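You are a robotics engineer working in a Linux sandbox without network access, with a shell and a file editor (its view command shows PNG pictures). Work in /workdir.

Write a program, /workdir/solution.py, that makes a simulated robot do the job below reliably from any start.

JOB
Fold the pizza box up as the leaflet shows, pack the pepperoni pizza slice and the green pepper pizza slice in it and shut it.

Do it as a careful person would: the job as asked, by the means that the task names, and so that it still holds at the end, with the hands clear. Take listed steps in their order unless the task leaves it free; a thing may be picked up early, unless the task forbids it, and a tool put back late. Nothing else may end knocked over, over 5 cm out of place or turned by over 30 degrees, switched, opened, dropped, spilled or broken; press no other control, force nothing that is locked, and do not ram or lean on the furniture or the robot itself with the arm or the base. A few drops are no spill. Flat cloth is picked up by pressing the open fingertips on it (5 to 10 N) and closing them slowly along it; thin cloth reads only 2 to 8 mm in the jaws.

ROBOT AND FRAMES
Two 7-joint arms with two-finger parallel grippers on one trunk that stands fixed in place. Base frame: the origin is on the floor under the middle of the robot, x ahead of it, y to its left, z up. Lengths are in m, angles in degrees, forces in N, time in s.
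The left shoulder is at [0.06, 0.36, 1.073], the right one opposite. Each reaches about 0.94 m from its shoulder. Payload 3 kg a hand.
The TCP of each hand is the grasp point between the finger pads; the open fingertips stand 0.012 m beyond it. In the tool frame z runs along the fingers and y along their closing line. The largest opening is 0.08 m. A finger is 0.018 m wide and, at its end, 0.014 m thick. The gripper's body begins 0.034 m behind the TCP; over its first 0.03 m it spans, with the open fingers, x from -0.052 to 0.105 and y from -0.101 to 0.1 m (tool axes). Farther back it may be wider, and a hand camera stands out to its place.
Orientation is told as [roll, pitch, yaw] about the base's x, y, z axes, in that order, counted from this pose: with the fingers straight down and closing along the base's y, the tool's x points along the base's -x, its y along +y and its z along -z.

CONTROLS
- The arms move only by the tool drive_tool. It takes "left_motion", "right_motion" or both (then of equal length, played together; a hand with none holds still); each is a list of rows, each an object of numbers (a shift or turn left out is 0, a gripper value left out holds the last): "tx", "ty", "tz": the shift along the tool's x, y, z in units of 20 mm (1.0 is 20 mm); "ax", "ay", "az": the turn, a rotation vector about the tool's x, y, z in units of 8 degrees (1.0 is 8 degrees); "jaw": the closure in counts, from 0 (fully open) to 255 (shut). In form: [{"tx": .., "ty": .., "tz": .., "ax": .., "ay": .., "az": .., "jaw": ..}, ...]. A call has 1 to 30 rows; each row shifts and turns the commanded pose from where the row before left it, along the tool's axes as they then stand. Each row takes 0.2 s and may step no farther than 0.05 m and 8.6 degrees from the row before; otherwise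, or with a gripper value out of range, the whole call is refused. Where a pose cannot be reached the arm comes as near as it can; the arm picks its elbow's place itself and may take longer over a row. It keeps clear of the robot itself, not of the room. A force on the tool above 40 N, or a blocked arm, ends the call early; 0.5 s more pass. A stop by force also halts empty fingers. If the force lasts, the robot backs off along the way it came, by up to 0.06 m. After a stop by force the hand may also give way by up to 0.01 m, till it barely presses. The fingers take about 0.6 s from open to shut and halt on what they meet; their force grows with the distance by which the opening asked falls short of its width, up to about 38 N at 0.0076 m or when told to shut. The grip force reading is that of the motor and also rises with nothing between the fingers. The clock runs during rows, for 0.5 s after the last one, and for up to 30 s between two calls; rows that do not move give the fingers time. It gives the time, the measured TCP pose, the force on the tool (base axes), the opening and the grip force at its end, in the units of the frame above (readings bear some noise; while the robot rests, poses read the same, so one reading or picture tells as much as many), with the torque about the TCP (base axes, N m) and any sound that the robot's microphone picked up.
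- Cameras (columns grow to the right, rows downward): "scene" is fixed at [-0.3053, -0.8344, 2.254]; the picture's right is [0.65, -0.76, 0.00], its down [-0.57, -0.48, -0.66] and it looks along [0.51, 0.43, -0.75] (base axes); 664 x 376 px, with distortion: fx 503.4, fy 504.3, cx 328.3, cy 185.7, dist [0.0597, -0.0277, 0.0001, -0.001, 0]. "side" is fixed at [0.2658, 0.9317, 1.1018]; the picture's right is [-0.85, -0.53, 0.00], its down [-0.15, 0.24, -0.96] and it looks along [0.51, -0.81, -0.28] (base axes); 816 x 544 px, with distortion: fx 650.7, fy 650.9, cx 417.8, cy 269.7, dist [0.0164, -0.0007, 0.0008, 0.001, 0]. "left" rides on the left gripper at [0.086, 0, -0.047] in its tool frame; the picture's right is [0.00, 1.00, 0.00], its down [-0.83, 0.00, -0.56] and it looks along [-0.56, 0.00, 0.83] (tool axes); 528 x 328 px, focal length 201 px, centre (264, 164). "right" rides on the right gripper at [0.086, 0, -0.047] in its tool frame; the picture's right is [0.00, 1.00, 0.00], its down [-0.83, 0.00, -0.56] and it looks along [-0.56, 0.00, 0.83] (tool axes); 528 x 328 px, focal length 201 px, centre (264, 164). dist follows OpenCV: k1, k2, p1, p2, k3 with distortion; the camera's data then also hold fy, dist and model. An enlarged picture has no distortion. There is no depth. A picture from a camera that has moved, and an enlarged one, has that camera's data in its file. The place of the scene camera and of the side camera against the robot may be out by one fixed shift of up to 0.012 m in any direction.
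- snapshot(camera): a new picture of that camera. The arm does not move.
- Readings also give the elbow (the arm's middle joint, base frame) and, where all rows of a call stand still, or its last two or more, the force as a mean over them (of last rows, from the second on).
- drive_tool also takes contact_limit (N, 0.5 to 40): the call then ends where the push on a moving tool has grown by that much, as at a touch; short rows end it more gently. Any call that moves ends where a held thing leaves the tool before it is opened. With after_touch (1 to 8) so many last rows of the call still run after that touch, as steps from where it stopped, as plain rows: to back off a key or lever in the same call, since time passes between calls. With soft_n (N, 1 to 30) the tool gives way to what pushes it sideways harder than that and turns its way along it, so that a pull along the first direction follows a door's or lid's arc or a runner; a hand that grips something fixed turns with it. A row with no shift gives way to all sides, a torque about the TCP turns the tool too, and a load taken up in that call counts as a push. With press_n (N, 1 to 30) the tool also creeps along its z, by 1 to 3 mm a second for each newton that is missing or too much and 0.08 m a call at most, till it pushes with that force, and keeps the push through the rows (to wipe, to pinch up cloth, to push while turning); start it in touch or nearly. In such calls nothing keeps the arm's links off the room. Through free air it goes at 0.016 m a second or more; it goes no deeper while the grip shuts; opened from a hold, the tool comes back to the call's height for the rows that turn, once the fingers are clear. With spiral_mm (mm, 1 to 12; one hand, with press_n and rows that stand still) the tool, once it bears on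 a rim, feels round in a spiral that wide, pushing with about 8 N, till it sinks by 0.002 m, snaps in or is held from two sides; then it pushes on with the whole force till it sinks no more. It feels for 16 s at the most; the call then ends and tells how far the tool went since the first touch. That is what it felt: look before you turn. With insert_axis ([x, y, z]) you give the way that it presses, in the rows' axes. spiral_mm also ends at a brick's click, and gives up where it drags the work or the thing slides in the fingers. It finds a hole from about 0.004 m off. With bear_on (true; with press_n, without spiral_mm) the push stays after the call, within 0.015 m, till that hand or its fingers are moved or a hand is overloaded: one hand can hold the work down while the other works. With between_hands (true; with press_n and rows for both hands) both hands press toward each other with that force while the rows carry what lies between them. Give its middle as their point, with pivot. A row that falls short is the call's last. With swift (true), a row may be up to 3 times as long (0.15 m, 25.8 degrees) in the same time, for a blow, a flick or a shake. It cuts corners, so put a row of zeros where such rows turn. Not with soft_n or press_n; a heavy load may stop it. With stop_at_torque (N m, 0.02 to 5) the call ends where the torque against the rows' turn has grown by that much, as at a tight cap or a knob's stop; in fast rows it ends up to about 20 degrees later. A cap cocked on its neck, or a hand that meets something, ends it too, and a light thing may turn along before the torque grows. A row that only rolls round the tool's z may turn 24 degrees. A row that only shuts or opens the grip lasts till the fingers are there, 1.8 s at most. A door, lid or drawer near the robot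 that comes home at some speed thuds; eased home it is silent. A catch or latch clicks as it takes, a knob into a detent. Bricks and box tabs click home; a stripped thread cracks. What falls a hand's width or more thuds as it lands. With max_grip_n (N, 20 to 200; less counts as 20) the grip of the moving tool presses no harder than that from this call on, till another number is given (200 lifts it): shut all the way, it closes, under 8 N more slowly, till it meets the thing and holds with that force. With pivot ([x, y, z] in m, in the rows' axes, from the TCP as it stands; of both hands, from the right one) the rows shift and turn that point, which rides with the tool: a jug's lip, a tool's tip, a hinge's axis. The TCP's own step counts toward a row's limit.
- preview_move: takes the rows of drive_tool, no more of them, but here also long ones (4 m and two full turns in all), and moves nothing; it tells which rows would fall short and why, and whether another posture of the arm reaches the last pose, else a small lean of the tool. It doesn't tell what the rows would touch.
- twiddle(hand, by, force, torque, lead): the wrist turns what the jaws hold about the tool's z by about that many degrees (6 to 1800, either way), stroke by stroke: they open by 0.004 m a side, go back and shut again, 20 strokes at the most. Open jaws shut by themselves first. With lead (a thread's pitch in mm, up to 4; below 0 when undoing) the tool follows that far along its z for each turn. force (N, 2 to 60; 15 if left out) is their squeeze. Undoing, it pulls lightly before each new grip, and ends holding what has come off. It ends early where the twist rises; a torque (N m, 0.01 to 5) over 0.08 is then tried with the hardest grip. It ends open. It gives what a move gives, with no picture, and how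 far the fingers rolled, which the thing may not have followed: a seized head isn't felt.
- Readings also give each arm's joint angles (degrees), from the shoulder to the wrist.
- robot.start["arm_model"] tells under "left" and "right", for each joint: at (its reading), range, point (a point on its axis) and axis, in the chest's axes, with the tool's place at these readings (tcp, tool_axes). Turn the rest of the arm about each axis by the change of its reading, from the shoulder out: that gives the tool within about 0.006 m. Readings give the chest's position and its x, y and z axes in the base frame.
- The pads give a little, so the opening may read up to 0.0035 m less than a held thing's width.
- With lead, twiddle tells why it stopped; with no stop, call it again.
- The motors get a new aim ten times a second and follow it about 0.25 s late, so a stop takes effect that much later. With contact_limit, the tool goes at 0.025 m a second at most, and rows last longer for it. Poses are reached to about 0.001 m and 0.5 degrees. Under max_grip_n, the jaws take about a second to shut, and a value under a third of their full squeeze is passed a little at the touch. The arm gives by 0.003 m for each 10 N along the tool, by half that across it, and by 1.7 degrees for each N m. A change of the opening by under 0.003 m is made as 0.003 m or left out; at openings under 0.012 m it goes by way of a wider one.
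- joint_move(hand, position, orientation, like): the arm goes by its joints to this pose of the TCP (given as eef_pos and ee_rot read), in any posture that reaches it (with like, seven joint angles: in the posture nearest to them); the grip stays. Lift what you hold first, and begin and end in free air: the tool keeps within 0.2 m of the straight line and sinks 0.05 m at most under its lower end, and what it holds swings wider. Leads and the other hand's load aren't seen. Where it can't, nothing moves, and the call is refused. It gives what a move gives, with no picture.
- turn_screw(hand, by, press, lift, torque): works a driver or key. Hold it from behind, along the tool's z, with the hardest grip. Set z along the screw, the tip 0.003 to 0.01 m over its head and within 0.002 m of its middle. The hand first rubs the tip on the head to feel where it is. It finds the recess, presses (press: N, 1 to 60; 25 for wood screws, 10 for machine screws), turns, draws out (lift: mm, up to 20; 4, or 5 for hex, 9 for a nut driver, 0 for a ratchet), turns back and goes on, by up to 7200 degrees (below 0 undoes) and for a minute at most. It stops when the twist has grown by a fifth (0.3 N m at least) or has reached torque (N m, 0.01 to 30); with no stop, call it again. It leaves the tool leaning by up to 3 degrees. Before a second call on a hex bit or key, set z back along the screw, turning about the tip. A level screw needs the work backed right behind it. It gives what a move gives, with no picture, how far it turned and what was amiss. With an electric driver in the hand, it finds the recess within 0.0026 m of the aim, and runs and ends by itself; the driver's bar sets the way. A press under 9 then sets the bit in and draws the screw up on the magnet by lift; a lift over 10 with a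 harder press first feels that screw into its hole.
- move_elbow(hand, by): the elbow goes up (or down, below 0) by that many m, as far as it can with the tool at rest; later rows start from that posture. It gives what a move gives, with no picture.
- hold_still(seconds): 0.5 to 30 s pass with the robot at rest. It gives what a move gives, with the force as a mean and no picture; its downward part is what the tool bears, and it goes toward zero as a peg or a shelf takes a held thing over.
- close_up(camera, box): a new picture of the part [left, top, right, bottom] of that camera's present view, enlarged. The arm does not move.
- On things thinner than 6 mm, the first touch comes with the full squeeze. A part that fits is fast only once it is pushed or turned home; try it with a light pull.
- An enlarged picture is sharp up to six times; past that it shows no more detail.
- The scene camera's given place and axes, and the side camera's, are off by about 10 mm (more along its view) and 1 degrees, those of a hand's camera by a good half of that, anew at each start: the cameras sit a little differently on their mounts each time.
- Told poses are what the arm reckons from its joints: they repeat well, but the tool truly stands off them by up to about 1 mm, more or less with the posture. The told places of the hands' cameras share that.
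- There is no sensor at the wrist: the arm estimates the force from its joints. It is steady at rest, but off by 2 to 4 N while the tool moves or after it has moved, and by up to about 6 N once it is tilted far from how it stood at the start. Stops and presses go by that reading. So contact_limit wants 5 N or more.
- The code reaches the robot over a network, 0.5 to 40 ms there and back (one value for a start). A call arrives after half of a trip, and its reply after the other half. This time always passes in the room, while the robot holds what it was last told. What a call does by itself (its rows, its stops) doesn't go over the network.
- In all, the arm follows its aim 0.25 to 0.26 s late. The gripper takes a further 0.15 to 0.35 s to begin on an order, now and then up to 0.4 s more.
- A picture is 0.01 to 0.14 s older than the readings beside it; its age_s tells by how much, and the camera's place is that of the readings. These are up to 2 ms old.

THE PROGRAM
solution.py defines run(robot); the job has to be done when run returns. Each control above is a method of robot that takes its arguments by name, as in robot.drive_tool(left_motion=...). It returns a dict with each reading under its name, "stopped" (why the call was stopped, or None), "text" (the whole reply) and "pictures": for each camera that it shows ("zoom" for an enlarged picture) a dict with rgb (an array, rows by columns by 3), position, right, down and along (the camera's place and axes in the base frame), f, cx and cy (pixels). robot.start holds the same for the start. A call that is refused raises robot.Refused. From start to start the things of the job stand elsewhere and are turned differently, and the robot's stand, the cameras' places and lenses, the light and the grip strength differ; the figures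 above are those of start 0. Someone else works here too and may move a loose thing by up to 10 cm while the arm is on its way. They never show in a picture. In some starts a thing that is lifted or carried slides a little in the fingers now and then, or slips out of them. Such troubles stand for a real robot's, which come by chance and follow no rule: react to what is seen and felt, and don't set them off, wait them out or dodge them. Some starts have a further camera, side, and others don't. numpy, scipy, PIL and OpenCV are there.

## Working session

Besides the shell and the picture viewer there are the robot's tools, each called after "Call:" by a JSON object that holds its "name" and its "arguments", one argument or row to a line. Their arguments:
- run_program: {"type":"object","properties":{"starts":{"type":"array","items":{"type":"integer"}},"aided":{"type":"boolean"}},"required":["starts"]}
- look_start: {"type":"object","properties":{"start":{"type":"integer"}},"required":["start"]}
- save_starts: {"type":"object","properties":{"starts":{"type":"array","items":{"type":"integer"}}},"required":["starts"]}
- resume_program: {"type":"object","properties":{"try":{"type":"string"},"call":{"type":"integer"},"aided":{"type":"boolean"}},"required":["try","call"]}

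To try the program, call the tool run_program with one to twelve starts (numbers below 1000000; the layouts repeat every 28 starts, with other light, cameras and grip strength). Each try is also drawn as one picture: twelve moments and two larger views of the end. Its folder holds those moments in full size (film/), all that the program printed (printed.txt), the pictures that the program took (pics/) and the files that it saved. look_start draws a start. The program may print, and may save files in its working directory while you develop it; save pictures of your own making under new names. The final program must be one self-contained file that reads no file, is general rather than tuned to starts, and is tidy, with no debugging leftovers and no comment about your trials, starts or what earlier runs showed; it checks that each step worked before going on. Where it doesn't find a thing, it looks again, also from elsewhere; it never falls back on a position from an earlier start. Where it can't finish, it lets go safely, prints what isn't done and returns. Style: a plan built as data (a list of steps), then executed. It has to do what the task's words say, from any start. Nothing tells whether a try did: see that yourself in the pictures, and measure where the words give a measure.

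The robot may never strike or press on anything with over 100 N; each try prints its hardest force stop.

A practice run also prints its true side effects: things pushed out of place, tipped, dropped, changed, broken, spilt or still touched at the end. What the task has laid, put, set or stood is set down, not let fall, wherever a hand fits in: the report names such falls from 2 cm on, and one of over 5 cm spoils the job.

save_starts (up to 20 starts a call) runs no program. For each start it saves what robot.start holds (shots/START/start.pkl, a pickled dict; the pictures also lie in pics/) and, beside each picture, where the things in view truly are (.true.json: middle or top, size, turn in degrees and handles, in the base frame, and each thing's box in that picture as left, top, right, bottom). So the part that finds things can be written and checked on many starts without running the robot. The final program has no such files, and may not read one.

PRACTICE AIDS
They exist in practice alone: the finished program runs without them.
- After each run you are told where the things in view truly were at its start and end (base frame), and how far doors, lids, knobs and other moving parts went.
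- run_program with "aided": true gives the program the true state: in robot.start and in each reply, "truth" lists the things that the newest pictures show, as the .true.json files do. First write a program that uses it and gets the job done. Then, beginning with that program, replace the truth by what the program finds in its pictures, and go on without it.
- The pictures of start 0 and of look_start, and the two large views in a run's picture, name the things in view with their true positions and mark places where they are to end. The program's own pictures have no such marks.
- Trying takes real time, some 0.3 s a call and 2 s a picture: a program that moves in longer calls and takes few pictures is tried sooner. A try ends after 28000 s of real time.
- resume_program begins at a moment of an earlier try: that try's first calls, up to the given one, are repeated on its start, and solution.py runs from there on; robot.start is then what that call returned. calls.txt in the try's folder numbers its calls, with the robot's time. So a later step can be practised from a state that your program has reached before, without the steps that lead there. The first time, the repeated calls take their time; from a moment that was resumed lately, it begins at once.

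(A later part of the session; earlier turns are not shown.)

```bash
cd /workdir; ls; wc -l src/*.py; cat dev/mk.sh; cat dev/sum.sh; cat dev/hooks.py
```

```text
__pycache__
dev
pics
runs
shots
solution.py
src
start0
  316 src/a_base.py
   42 src/b_box.py
  237 src/c_see.py
  205 src/d_cell.py
  138 src/e_place.py
  132 src/e_side.py
  136 src/f_tray.py
  167 src/g_lid.py
  160 src/h_pack.py
   96 src/i_plan.py
 1629 total
#!/bin/bash
# mk.sh driver.py [statefile]
cd /workdir; { cat src/[a-y]_*.py dev/armmodel.txt
if [ -n "$2" ]; then echo "STATE='$(cat $2)'; N0=$((10#$(basename $2 .b64 | tr -d a-z))); AIDED=True"; else echo "STATE=None; N0=0; AIDED=False"; fi
cat dev/hooks.py $1; } > solution.py; python3 -m py_compile solution.py
#!/bin/bash
# sum.sh N : brief log of the last N runs
cd /workdir; for d in $(ls -d runs/* | tail -$1); do echo "== $d"; python3 - $d <<'P'
import sys,re
worst=0;st=''
for l in open(sys.argv[1]+'/log.txt'):
    l=l.rstrip()
    if l.startswith('STATE'): st=l; continue
    if l.startswith('MERIT'):
        m=[int(x) for x in re.findall(r'-?\d+',l)]
        if max(m[1:])<=m[0]+8: continue
    if l.startswith('LOOK'):
        e=re.search(r'err \[(.*?)\]',l); mv=float(re.search(r'moved ([\d.]+)',l).group(1)); g,w=map(int,re.search(r'\[ *(\d+) +(\d+)\] ',l[l.index('moved'):]).groups())
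        e=[abs(float(x)) for x in e.group(1).split()] if e else [0,0,0]
        if max(e[:2])<3.5 and e[2]<1 and mv<10 and w<0.1*g: continue
    if l.startswith('SLICE'):
        continue
    if l.startswith('SOUND') and 'click' in l: continue
    if st: print(st[6:]); st=''
    print('   ',l[:170])
P
done

# ---------------- dev only ----------------
import pickle, sys, time
from PIL import Image
_log=open('log.txt','w'); _print=print
def print(*a,**k):
    _print(*a,**k,file=_log); _log.flush()
np.set_printoptions(suppress=True,linewidth=220,precision=1)
def _seg(a,b,n=8): return a+(b-a)*np.linspace(0,1,n)[:,None]
HB=[((-9,9),(-54,54),(-5,12)),((-24,24),(-101,101),(-60,-34)),((-31,31),(-103,103),(-108,-60)),((-53,-28),(-18,18),(-80,-43)),((75,108),(-17,17),(-81,-48))]
def _boxpts(bx,d=12):
    g=[np.linspace(a,b,max(2,int((b-a)/d)+1)) for a,b in bx]
    return np.stack(np.meshgrid(*g),-1).reshape(-1,3)
HP=np.vstack([_boxpts(b) for b in HB[1:]])
def spheres(arm,q):
    P,A,p,R=arm.forward(np.array(q,float)); z=R[:,2]
    S=[np.c_[_seg(P[0],P[2]),[65]*8],np.c_[_seg(P[2],P[3],3),[68]*3],np.c_[_seg(P[3],P[4],10),[58]*10],np.c_[_seg(P[4],p-210*z,3),[55]*3],np.c_[_seg(p-250*z,p-150*z,4),[52,52,48,44]]]
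    b=-arm.outward*A[5]; f=(P[3]-P[4])/np.linalg.norm(P[3]-P[4])
    S.append(np.array([[*(P[4]+75*b),55],[*(P[4]+85*b+50*f),40],[*(P[4]+80*b+100*f),35],[*(P[4]+55*b+160*f),40]]))
    return np.vstack(S),p,R
def boxdist(pts,p,R,gap):
    L=(pts-p)@R; out=[]
    for i,b in enumerate(HB):
        b=np.array(b,float)
        if i==0: b[1]=(-gap/2-24,gap/2+24); b[2]=(-34,12)
        d=np.maximum(b[:,0]-L,L-b[:,1]); out.append(np.linalg.norm(np.maximum(d,0),axis=1)+np.minimum(d.max(1),0))
    return np.min(out,0)
def clearance(rig):
    S={h:spheres(rig.arms[h],rig.read[h+'_joint angles']) for h in HANDS}
    a,b=S['left'][0],S['right'][0]
    arm=(np.linalg.norm(a[:,None,:3]-b[None,:,:3],axis=2)-a[:,3:]-b[:,3]).min()
    hand=1e9
    for h,o in(('left','right'),('right','left')):
        s,p,R=S[h]; s2,p2,R2=S[o]
        hand=min(hand,(boxdist(s2[:,:3],p,R,rig.gap(h))-s2[:,3]).min(),boxdist(HP@R2.T+p2,p,R,rig.gap(h)).min())
    return round(arm),round(hand)
def tableclear(arm,q,edge=430):
    S=spheres(arm,q)[0]; return round(float((np.hypot(np.maximum(S[:,2]-740,0),np.maximum(edge-S[:,0],0))-S[:,3]).min()))
def handclear(P,g):
    out=1e9
    for h,o in(('left','right'),('right','left')):
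        z=P[o].R[:,2]; p=P[o].p
        out=min(out,boxdist(HP@P[o].R.T+p,P[h].p,P[h].R,g[h]).min(),(boxdist(_seg(p-250*z,p-150*z,4),P[h].p,P[h].R,g[h])-[52,52,48,44]).min())
    return out
HIDE=[]; TIMES=Counter()
import base64,zlib,os
_Rig=Rig
SHORT=lambda k:k.replace('left ','L').replace('right ','R').replace('front ','f').replace('back ','b').replace('lid w','w').replace('lid f','f').replace(' ','')
class Rig(_Rig):
    def __init__(s,robot):
        s.T={}; s.k=0; s.cams={}; s.n=N0; s.robot=robot; s.aided='truth' in robot.start or AIDED
        st=dict(robot.start)
        s.eat(st)
        if 'left_eef_pos' not in st or 'chest position' not in st: st.update(robot.hold_still(seconds=0.5)); s.n+=1
        st.setdefault('arm_model',ARM_MODEL)
        class P: pass
        p=P(); p.start=st
        _Rig.__init__(s,p); s.robot=robot
    def eat(s,r):
        for t in r.get('truth',[]) or []: s.T[t['name'].replace('pizza box ','')]=t; t['n']=s.n
    def call(s,name,**a):
        t=time.time()
        try: r=_Rig.call(s,name,**a); TIMES[name]+=time.time()-t; TIMES['n'+name]+=1
        except s.robot.Refused as e:
            s.n+=1; print('REFUSED',s.n,name,str(e)[:200]); raise
        s.n+=1; s.eat(r)
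        if r.get('stopped'): print('STOP',s.n,name,r['stopped'][:160])
        for l in r['text'].split('\n'):
            if 'out of reach' in l: print('SHORT',s.n,l[:160])
            if 'sound' in l or 'heard' in l: print('SOUND',s.n,l[:100])
        if name in('drive_tool','joint_move'):
            c=clearance(s)
            c=(*c,*[tableclear(s.arms[h],s.read[h+'_joint angles']) for h in HANDS])
            if min(c)<6: print('CLEAR',s.n,c)
        return r
    def play(s,paths,**o):
        n=max(map(len,paths.values())); g={h:s.gap(h) for h in HANDS}; worst=1e9
        for i in range(n):
            P={h:(paths[h][min(i,len(paths[h])-1)] if h in paths else s.aim[h]) for h in HANDS}
            for h in HANDS: g[h]=g[h] if P[h].gap is None else P[h].gap
            if np.linalg.norm(P['left'].p-P['right'].p)<330: worst=min(worst,handclear(P,g))
        if worst<6: print('HANDS near',s.n,round(worst))
        return _Rig.play(s,paths,**o)
    def zoom(s,cam,P,rad):
        if cam not in s.cams: s.cams[cam]=s.call('snapshot',camera=cam)['pictures'][cam]
        pic=s.cams[cam]
        d=P/1000-pic['position']; z=d@pic['along']
        u=pic['cx']+pic['f']*(d@pic['right'])/z; v=pic['cy']+pic['f']*(d@pic['down'])/z; r=pic['f']*rad/1000/z
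        H,W=pic['rgb'].shape[:2]; ru=r*W/H
        return s.call('close_up',camera=cam,box=[int(max(0,u-ru)),int(max(0,v-r)),int(min(W,u+ru)),int(min(H,v+r))])['pictures']['zoom']
    def save(s,img,tag):
        Image.fromarray(img).save('v%03d_%s.png'%(s.n,str(tag).replace(' ','')))
    def true(s):
        M={'pizza box':(0,0),'right side':(91.5,0),'left side':(-91.5,0),'front wall':(0,-96.5),'back wall':(0,96.5)}
        ks=[k for k in M if k in s.T and s.T[k]['n']==s.n]
        if len(ks)<2: return None
        A=np.array([M[k] for k in ks]);Q=1000*np.array([s.T[k].get('pivot',s.T[k]['centre'])[:2] for k in ks]);a=A-A.mean(0);q=Q-Q.mean(0)
        th=np.degrees(np.arctan2((a[:,0]*q[:,1]-a[:,1]*q[:,0]).sum(),(a*q).sum()))
        return Frame((*(Q.mean(0)-turn(Z,th)[:2,:2]@A.mean(0)),740),th)
    def angles(s):
        return ' '.join('%s=%d'%(SHORT(k),round(t['now'])) for k,t in sorted(s.T.items()) if "now" in t and t['n']==s.n and abs(t["now"])>1.5 and not any(x in k for x in HIDE))
def boxerr(cell):
    T=cell.rig.true()
    return '' if T is None else 'err %s'%np.r_[T.local(cell.box.origin)[:2],wrap(cell.box.yaw-T.yaw)]
def slicerr(cell,name,f):
    t=cell.rig.T.get(name+' pizza slice')
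    if not t or t['n']!=cell.rig.n: return ''
    T=Frame(1000*np.array(t['centre']),t['yaw']); return 'err %s'%np.r_[T.local(f.origin),wrap(f.yaw-T.yaw)]
VERBOSE=0; PEEK=None
def note(cell,h,tag,extra=''):
    r=cell.rig; B=cell.box; p=r.pose(h); t=''
    if not VERBOSE: return
    if PEEK and r.aided:
        r.save(r.zoom(PEEK[0],B.point(*PEEK[1]),PEEK[2])['rgb'],tag); t=boxerr(cell)+' '+r.angles()
    print(' ',r.n,tag,h[0],np.ravel(extra) if len(extra) else B.local(p.p+12*p.R[:,2]),'e',(p.p-r.aim[h].p)@B.axes,'F',(r.force(h)@B.axes).round(),'w %.1f %.0f'%(r.gap(h),r.read[h+'_grip_force']),t)
_Cell=Cell
class Cell(_Cell):
    def __init__(s,robot):
        _Cell.__init__(s,robot)
        if STATE:
            d=pickle.loads(zlib.decompress(base64.b64decode(STATE)))
            F=lambda x: Frame(*x)
            s.mounts,s.calibrated,s.folds=d['mounts'],d['calibrated'],d['folds']; s.box=F(d['box']); s.slices={k:F(v) for k,v in d['slices'].items()}
            s.room=Room.__new__(Room); s.room.edge=d['edge']; s.room.maps=[m.astype(np.float32) for m in d['maps']]
            s.rig.aim={h:Pose(*d['aim'][h]) for h in HANDS}; s.__dict__.update(d['more']); s.packed={k:F(v) for k,v in d.get('packed',{}).items()}
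            if len(s.packed)==2: s.room.low=BOARD
    def dump(s,tag=''):
        F=lambda f:(f.origin,f.axes)
        if s.room is None: return
        d=dict(mounts=s.mounts,calibrated=s.calibrated,folds=s.folds,box=F(s.box),slices={k:F(v) for k,v in s.slices.items()},edge=s.room.edge,maps=[np.clip(m,-300,300).astype(np.int16) for m in s.room.maps],aim={h:(a.p,a.R,a.gap) for h,a in s.rig.aim.items()},more={k:v for k,v in s.__dict__.items() if k in('done',)},packed={k:F(v) for k,v in s.packed.items()})
        open('state%03d.b64'%s.rig.n,'wb').write(base64.b64encode(zlib.compress(pickle.dumps(d))))
        print('STATE',s.rig.n,tag)
    def shoot(s,hand):
        shot=_Cell.shoot(s,hand)
        if s.box is not None:
            T=s.rig.true()
            pickle.dump(dict(hand=hand,pic=dict(rgb=shot.rgb.astype(np.uint8),f=shot.f,cx=shot.centre[0]+.5,cy=shot.centre[1]+.5,position=shot.origin/1000,right=shot.axes[:,0],down=shot.axes[:,1],along=shot.axes[:,2]),tcp=shot.tcp,mount=s.mounts[hand],box=(s.box.origin,s.box.axes),folds=dict(s.folds),true=T and (T.origin,T.axes),T=dict(s.rig.T),n=s.rig.n),open('shot%03d.pkl'%s.rig.n,'wb'))
        return shot
    def calibrate(s,hand):
        _Cell.calibrate(s,hand); print('CAL',s.rig.n,hand,s.mounts[hand],boxerr(s))
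    def look(s,hand,*a,**k):
        B=s.box
        try: _Cell.look(s,hand,*a,**k)
        except Trouble:
            print('LOST',s.rig.n,hand,sum(s.fits.values()),s.rig.angles()); raise
        d=np.linalg.norm(s.box.origin-B.origin)+2*abs(wrap(s.box.yaw-B.yaw))
        print('LOOK',s.rig.n,hand[0],np.r_[s.box.origin[:2],s.box.yaw].round(),'moved %.1f'%d,boxerr(s),sum(s.fits.values()),' '.join('%s=%d'%(SHORT(k),round(v)) for k,v in sorted(s.folds.items()) if abs(v)>1.5 and not any(x in k for x in HIDE)),'|',s.rig.angles())
STOP_AT=None
class Enough(Exception): pass
def begin(cell,step):
    cell.dump(step.words)
    if STOP_AT and STOP_AT in step.words: raise Enough()
    if cell.angle('inner wall')>85: HIDE[:]=['ear','front wall','inner','top','side']
_run=run
def run(robot):
    t=time.time()
    try: _run(robot); print('TIMES',round(time.time()-t),round(time.process_time()),{k:round(v) for k,v in TIMES.items()})
    except Enough: print('ENOUGH')
    except Exception:
        import traceback; print('CRASH',traceback.format_exc())
```

```bash
cd /workdir; cat src/a_base.py src/b_box.py
```

```text
import copy
import re
from collections import Counter, namedtuple
from functools import partial

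import cv2
import numpy as np
from scipy.optimize import least_squares
from scipy.spatial.transform import Rotation

# Lengths are in millimetres and angles in degrees, except in calls to the robot.
HANDS = ("left", "right")
U, V, Z = np.eye(3)
DOWN = np.diag([-1.0, 1.0, -1.0])
PATIENCE = 10


class Trouble(Exception):
    """A step could not be done."""


class Stopped(Trouble):
    """The robot ended a move early."""


def vec(*xyz):
    return np.array(xyz, float)


def turn(axis, angle):
    return cv2.Rodrigues(np.asarray(axis, float) * np.radians(angle))[0]


def cos(angle):
    return np.cos(np.radians(angle))


def sin(angle):
    return np.sin(np.radians(angle))


def wrap(angle):
    return (angle + 180.0) % 360.0 - 180.0


class Pose:
    """A place and orientation of the TCP, and the opening of the jaws (None keeps it)."""

    def __init__(self, p, R, gap=None):
        self.p, self.R, self.gap = np.array(p, float), R, gap

    def shifted(self, by, gap=None):
        return Pose(self.p + by, self.R, self.gap if gap is None else gap)

    def back(self, by, gap=None):
        return self.shifted(-by * self.R[:, 2], gap)

    def towards(self, other, step, angle):
        """Poses in even steps along the straight way to another pose."""
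        rv = Rotation.from_matrix(self.R.T @ other.R).as_rotvec()
        n = int(np.ceil(max(np.linalg.norm(other.p - self.p) / step, np.degrees(np.linalg.norm(rv)) / angle, 1)))
        return [Pose(self.p + (other.p - self.p) * k / n, self.R @ Rotation.from_rotvec(rv * k / n).as_matrix(), other.gap)
                for k in range(1, n + 1)]


class Arm:
    """Kinematics of one arm, used to choose postures with the elbow up and out."""

    def __init__(self, model, chest, chest_axes, outward):
        A = np.array(chest_axes, float).T
        self.at = np.array(model["at"], float)
        self.range = np.array(model["range"], float)
        self.points = 1000 * (np.array(model["point"]) @ A.T + chest)
        self.axes = np.array(model["axis"]) @ A.T
        self.axes /= np.linalg.norm(self.axes, axis=1)[:, None]
        self.tcp = 1000 * (A @ model["tcp"] + chest)
        self.tool = Rotation.from_matrix(A @ np.array(model["tool_axes"]).T).as_matrix()
        self.outward = outward

    def forward(self, q):
        """The joints' points and axes, and the tool's place and orientation."""
        turns = Rotation.from_rotvec(self.axes * np.radians(q - self.at)[:, None]).as_matrix()
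        R, t, points, axes = np.eye(3), np.zeros(3), [], []
        for step, point, axis in zip(turns, self.points, self.axes):
            points.append(R @ point + t)
            axes.append(R @ axis)
            R, t = R @ step, t + R @ (point - step @ point)
        return np.array(points), np.array(axes), R @ self.tcp + t, R @ self.tool

    def compliance(self, q):
        """How far the tool gives, in millimetres for each newton."""
        points, axes, p, R = self.forward(np.array(q, float))
        J = np.cross(axes, (p - points) / 1000).T
        return J @ np.diag([0.45, 0.45, 0.58, 0.58, 1.0, 1.0, 1.0]) @ J.T + 0.2 * np.eye(3) + 0.12 * np.outer(R[:, 2], R[:, 2])

    def spare(self, p, along):
        """How much farther the arm could stretch with the TCP at these places and the fingers in this direction."""
        wrist = p - 207 * along - self.points[1]
        lengthwise = (wrist * along).sum(axis=-1)
        return 719 - np.hypot(np.linalg.norm(wrist - lengthwise[..., None] * along, axis=-1) - 88, lengthwise)

    def posture(self, pose, swivel=15.0, near=None):
        """Joint angles for a pose (next to given ones, if any), and by how much they miss it."""
        def misfit(q):
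            points, _, p, R = self.forward(q)
            reach, upper = points[4] - points[0], points[3] - points[0]
            side = np.cross(Z, reach) * self.outward
            side /= np.linalg.norm(side)
            up = np.cross(reach, side) * self.outward / np.linalg.norm(reach)
            swing = np.degrees(np.arctan2(upper @ side, upper @ up))
            twist = np.degrees(Rotation.from_matrix(R @ pose.R.T).as_rotvec())
            return np.r_[p - pose.p, 2 * twist, 0.02 * (swing - swivel), 0.002 * q[[0, 2, 4]]]

        low, high = self.range[:, 0] + 4, self.range[:, 1] - 4
        best = None
        for guess in [vec(0, 15, 0, 110, 0, 55, roll) for roll in (-45, -150, 60)] if near is None else [near]:
            fit = least_squares(misfit, np.clip(guess, low + 0.1, high - 0.1), bounds=(low, high), x_scale=30.0, max_nfev=60)
            if best is None or fit.cost < best.cost:
                best = fit
            if best.cost < 0.1:
                break
        return best.x, np.linalg.norm(best.fun[:6])


class Rig:
    """The two arms: keeps what they were told and what they last read."""

    def __init__(self, robot):
        self.robot = robot
        self.read = robot.start
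        chest, axes = np.array(self.read["chest position"]), self.read["chest axes"]
        self.arms = {h: Arm(self.read["arm_model"][h], chest, axes, 1 if h == "left" else -1) for h in HANDS}
        self.aim = {h: self.pose(h) for h in HANDS}
        self.clicks, self.patience = 0, PATIENCE

    def call(self, name, **args):
        reply = getattr(self.robot, name)(**args)
        self.clicks += sum(line.count("click") for line in reply["text"].splitlines() if "heard" in line)
        if "left_eef_pos" in reply:
            self.read = reply
        return reply

    def pose(self, hand):
        R = Rotation.from_euler("xyz", self.read[hand + "_ee_rot"], degrees=True).as_matrix() @ DOWN
        return Pose(1000 * np.array(self.read[hand + "_eef_pos"]), R)

    def force(self, hand):
        return np.array(self.read[hand + "_wrist_force"], float)

    def gap(self, hand):
        return 1000 * self.read[hand + "_grip_width"]

    def give(self, hand, push):
        """How far beyond a thing the aim has to lie for the tool to push it with this force."""
        return self.arms[hand].compliance(self.read[hand + "_joint angles"]) @ push

    def rows(self, hand, poses):
        last, rows = self.aim[hand], []
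        for pose in poses:
            shift = last.R.T @ (pose.p - last.p) / 20
            twist = np.degrees(Rotation.from_matrix(last.R.T @ pose.R).as_rotvec()) / 8
            row = {k: round(float(x), 5) for k, x in zip(("tx", "ty", "tz", "ax", "ay", "az"), (*shift, *twist))}
            if pose.gap is not None:
                row["jaw"] = float(np.clip(255 * (1 - pose.gap / 80), 0, 255))
            rows.append(row)
            last = pose
        return rows

    def line(self, hand, poses, step=40.0, angle=8.0):
        """The rows' poses from the hand's present aim through the given poses."""
        out = [self.aim[hand]]
        for pose in poses:
            out += out[-1].towards(pose, step, angle)
        return out[1:]

    def play(self, paths, **options):
        """Plays one path of poses for each given hand. Card that springs out of the jaws does not end it."""
        n = max(map(len, paths.values()))
        paths = {h: path + [path[-1]] * (n - len(path)) for h, path in paths.items()}
        parts = {h: path[:30] for h, path in paths.items()}
        reply = self.call("drive_tool", **{h + "_motion": self.rows(h, part) for h, part in parts.items()}, **options)
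        self.aim.update({h: part[-1] for h, part in parts.items()})
        if "held thing" in (reply["stopped"] or "") and self.patience > 0:
            row = min(int(re.search(r"row (\d+)", reply["stopped"]).group(1)), n - 1)
            rest = {h: paths[h][row:] if h in paths else [self.aim[h].shifted(0)] for h in HANDS}
            self.aim, self.patience = {h: self.pose(h) for h in HANDS}, self.patience - 1
            self.play({h: self.line(h, path[:1], 10, 4) for h, path in rest.items()}, **options)
            return self.play({h: rest[h] for h in paths}, **options)
        self.confirm(reply, paths)
        if n > 30:
            self.play({h: path[30:] for h, path in paths.items()}, **options)

    def confirm(self, reply, hands):
        if reply["stopped"]:
            self.aim = {h: self.pose(h) for h in HANDS}
            raise Stopped(reply["stopped"])
        if "out of reach" in reply["text"]:
            self.aim.update({h: self.pose(h) for h in hands})
            raise Trouble("a pose was out of reach")

    def move(self, hand, *poses, step=40.0, angle=8.0, **options):
        self.play({hand: self.line(hand, poses, step, angle)}, **options)

    def shift(self, hand, by, gap=None, step=40.0, **options):
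        self.move(hand, self.aim[hand].shifted(by, gap), step=step, **options)

    def jaws(self, hand, gap, rows=3):
        self.play({hand: [self.aim[hand].shifted(0, gap)] * rows})

    def wait(self, seconds):
        self.call("hold_still", seconds=seconds)

    def postures(self, hand, poses, swivel=15.0):
        """Joint angles for poses that follow each other, with the elbow up and out, and the worst miss."""
        best = ([], np.inf)
        for order in (-1, 1):
            angles, misses = [None], []
            for pose in poses[::order]:
                q, miss = self.arms[hand].posture(pose, swivel, angles[-1])
                angles.append(q)
                misses.append(miss)
            best = min(best, (angles[1:][::order], max(misses)), key=lambda each: each[1])
            if best[1] < 1:
                break
        return best

    def swing(self, hand, pose, q):
        """Goes by the joints to a pose in a given posture."""
        angles = Rotation.from_matrix(pose.R @ DOWN).as_euler("xyz", degrees=True)
        reply = self.call("joint_move", hand=hand, position=(pose.p / 1000).tolist(), orientation=angles.tolist(), like=q.tolist())
        self.aim[hand] = Pose(pose.p, pose.R)
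        self.confirm(reply, [hand])

    def settle(self, hand, pose):
        """Moves the aim so that the hand's reading comes to a pose. Gives the pose's correction as a function."""
        now, aim = self.pose(hand), self.aim[hand]
        offset, twist = aim.p - now.p, aim.R @ now.R.T

        def corrected(other):
            return Pose(other.p + offset, twist @ other.R, other.gap)

        self.move(hand, corrected(pose), step=3.0)
        return corrected

    def touch(self, hand, pose):
        """Lowers the hand onto what it should meet at a pose. Gives how much higher it met it."""
        self.move(hand, pose.shifted(10 * Z), step=20)
        self.play({hand: self.line(hand, [pose.shifted(2 * Z)], 4) + pose.shifted(2 * Z).towards(pose.shifted(self.give(hand, -6 * Z) - Z), 1.2, 8)})
        return self.pose(hand).p[2] - pose.p[2]


class Frame:
    """A set of axes u, v, z. On the box, u runs across it, v toward its lid and z up from the table."""

    def __init__(self, origin, axes):
        self.origin = np.array(origin, float)
        self.axes = axes if np.ndim(axes) else turn(Z, axes)
        self.yaw = np.degrees(np.arctan2(self.axes[1, 0], self.axes[0, 0]))

    def point(self, *at):
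        return self.origin + self.axes @ vec(*at)

    def way(self, *along):
        return self.axes @ vec(*along)

    def local(self, p):
        return (np.asarray(p) - self.origin) @ self.axes

    def turned(self, about, axis, angle):
        """These axes, turned about a line through one of their points."""
        R = turn(axis, angle)
        return Frame(self.point(*(about - R @ about)), self.axes @ R)

    def pose(self, at, R, spot=(0, 0, 12), gap=None):
        """The pose that brings a spot of the tool to a point, with the orientation R in these axes."""
        return Pose(self.point(*(vec(*at) - R @ vec(*spot))), self.axes @ R, gap)


def tool(along, camera):
    """The orientation with the fingers along one direction and the camera toward another."""
    z = vec(*along) / np.linalg.norm(along)
    y = np.cross(z, camera)
    y /= np.linalg.norm(y)
    return np.c_[np.cross(y, z), y, z]


def grip(yaw, *leans):
    """Fingers down, turned about z and then leant about further axes. At yaw 0 the jaws close along v."""
    R = turn(Z, yaw) @ DOWN
    for axis, angle in leans:
        R = turn(axis, angle) @ R
    return R


def lowest(R, gap):
    """The middle of the fingertips' lowest corner, edge or face, in tool axes."""
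    corners = np.array([(x, y, 12) for x in (-9, 9) for y in (-gap / 2 - 14, gap / 2 + 14)], float)
    height = corners @ R[2]
    return corners[height < height.min() + 0.05].mean(axis=0)


def between(keys, step):
    """Rows of numbers from key to key, changing by no more than a step."""
    keys = np.array(keys, float)
    return [a + (b - a) * k for a, b in zip(keys, keys[1:]) for k in np.linspace(0, 1, int(np.max(np.abs(b - a) / step)) + 2)[1:]]


def stepped(make, keys):
    """A path through keys along which the opening changes in steps that the jaws can follow."""
    path = []
    for a, b in zip(np.array(keys, float), np.array(keys[1:], float)):
        first, last = make(*a), make(*b)
        n = max(1, round(abs(first.gap - last.gap) / 4), int(np.linalg.norm(first.p - last.p) / 12))
        for k in range(1, n + 1):
            path += [make(*(a + (b - a) * (k - lag) / n)).shifted(0, make(*(a + (b - a) * k / n)).gap) for lag in (0.7, 0.3, 0)]
    return path


TABLE, CARD, BOARD, SLICE = 740.0, 3.0, 12.0, 14.0

# The flat blank in the box's axes. Each panel: its parent, a point on its crease, the way it extends, its outline.
def mirrored(half):
    return half + [(-u, v) for u, v in reversed(half)]


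PANELS = {
    "base": (None, (0, 0), None, mirrored([(91.5, -96.5), (91.5, 96.5)])),
    "front wall": ("base", (0, -96.5), -V, mirrored([(93, -96.5), (93, -144.5)])),
    "wall top": ("front wall", (0, -144.5), -V, mirrored([(89, -144.5), (89, -151.3)])),
    "inner wall": ("wall top", (0, -151.3), -V,
                   mirrored([(89, -151.3), (86, -198), (66, -198), (64, -200.8), (32, -200.8), (30, -198)])),
    "back wall": ("base", (0, 96.5), V, mirrored([(93, 96.5), (93, 144.7)])),
    "lid": ("back wall", (0, 144.7), V, mirrored([(87, 144.7), (87, 327.7)])),
    "flap": ("lid", (0, 327.7), V, mirrored([(82, 327.7), (70.3, 366.8)])),
}
for SIGN, NAME in ((-1, "left"), (1, "right")):
    for PART, PARENT, CREASE, WAY, OUTLINE in (
            ("side", "base", (91.5, 0), SIGN * U, [(91.5, -93.2), (139.5, -93.2), (139.5, 93.2), (91.5, 93.2)]),
            ("front ear", NAME + " side", (115, -93.2), -V, [(95, -93.2), (137.5, -93.2), (137.5, -133.5), (127.8, -153.5), (95, -153.5)]),
            ("back ear", NAME + " side", (115, 93.2), V, [(95, 93.2), (137.5, 93.2), (137.5, 128.2), (127.6, 148.2), (95, 148.2)]),
            ("wing", "lid", (87, 240), SIGN * U, [(87, 148), (97, 153), (106, 160), (114, 170), (121, 182), (126.7, 195), (126.7, 304.7), (87, 320)])):
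        PANELS[NAME + " " + PART] = (PARENT, (SIGN * CREASE[0], CREASE[1]), WAY, [(SIGN * u, v) for u, v in OUTLINE])


def panel(box, name, folds):
    """The axes that carry the flat blank's coordinates of a panel to where it stands with these folds."""
    parent, crease, way, _ = PANELS[name]
    if parent is None:
        return box
    return panel(box, parent, folds).turned(vec(*crease, 1.5), np.cross(way, Z), folds.get(name, 0.0))


def panels(box, folds):
    frames = {None: box}
    for name, (parent, crease, way, _) in PANELS.items():
        frames[name] = frames[parent].turned(vec(*crease, 1.5), vec(way[1], -way[0], 0), folds[name]) if folds.get(name) else frames[parent]
    del frames[None]
    return frames
```

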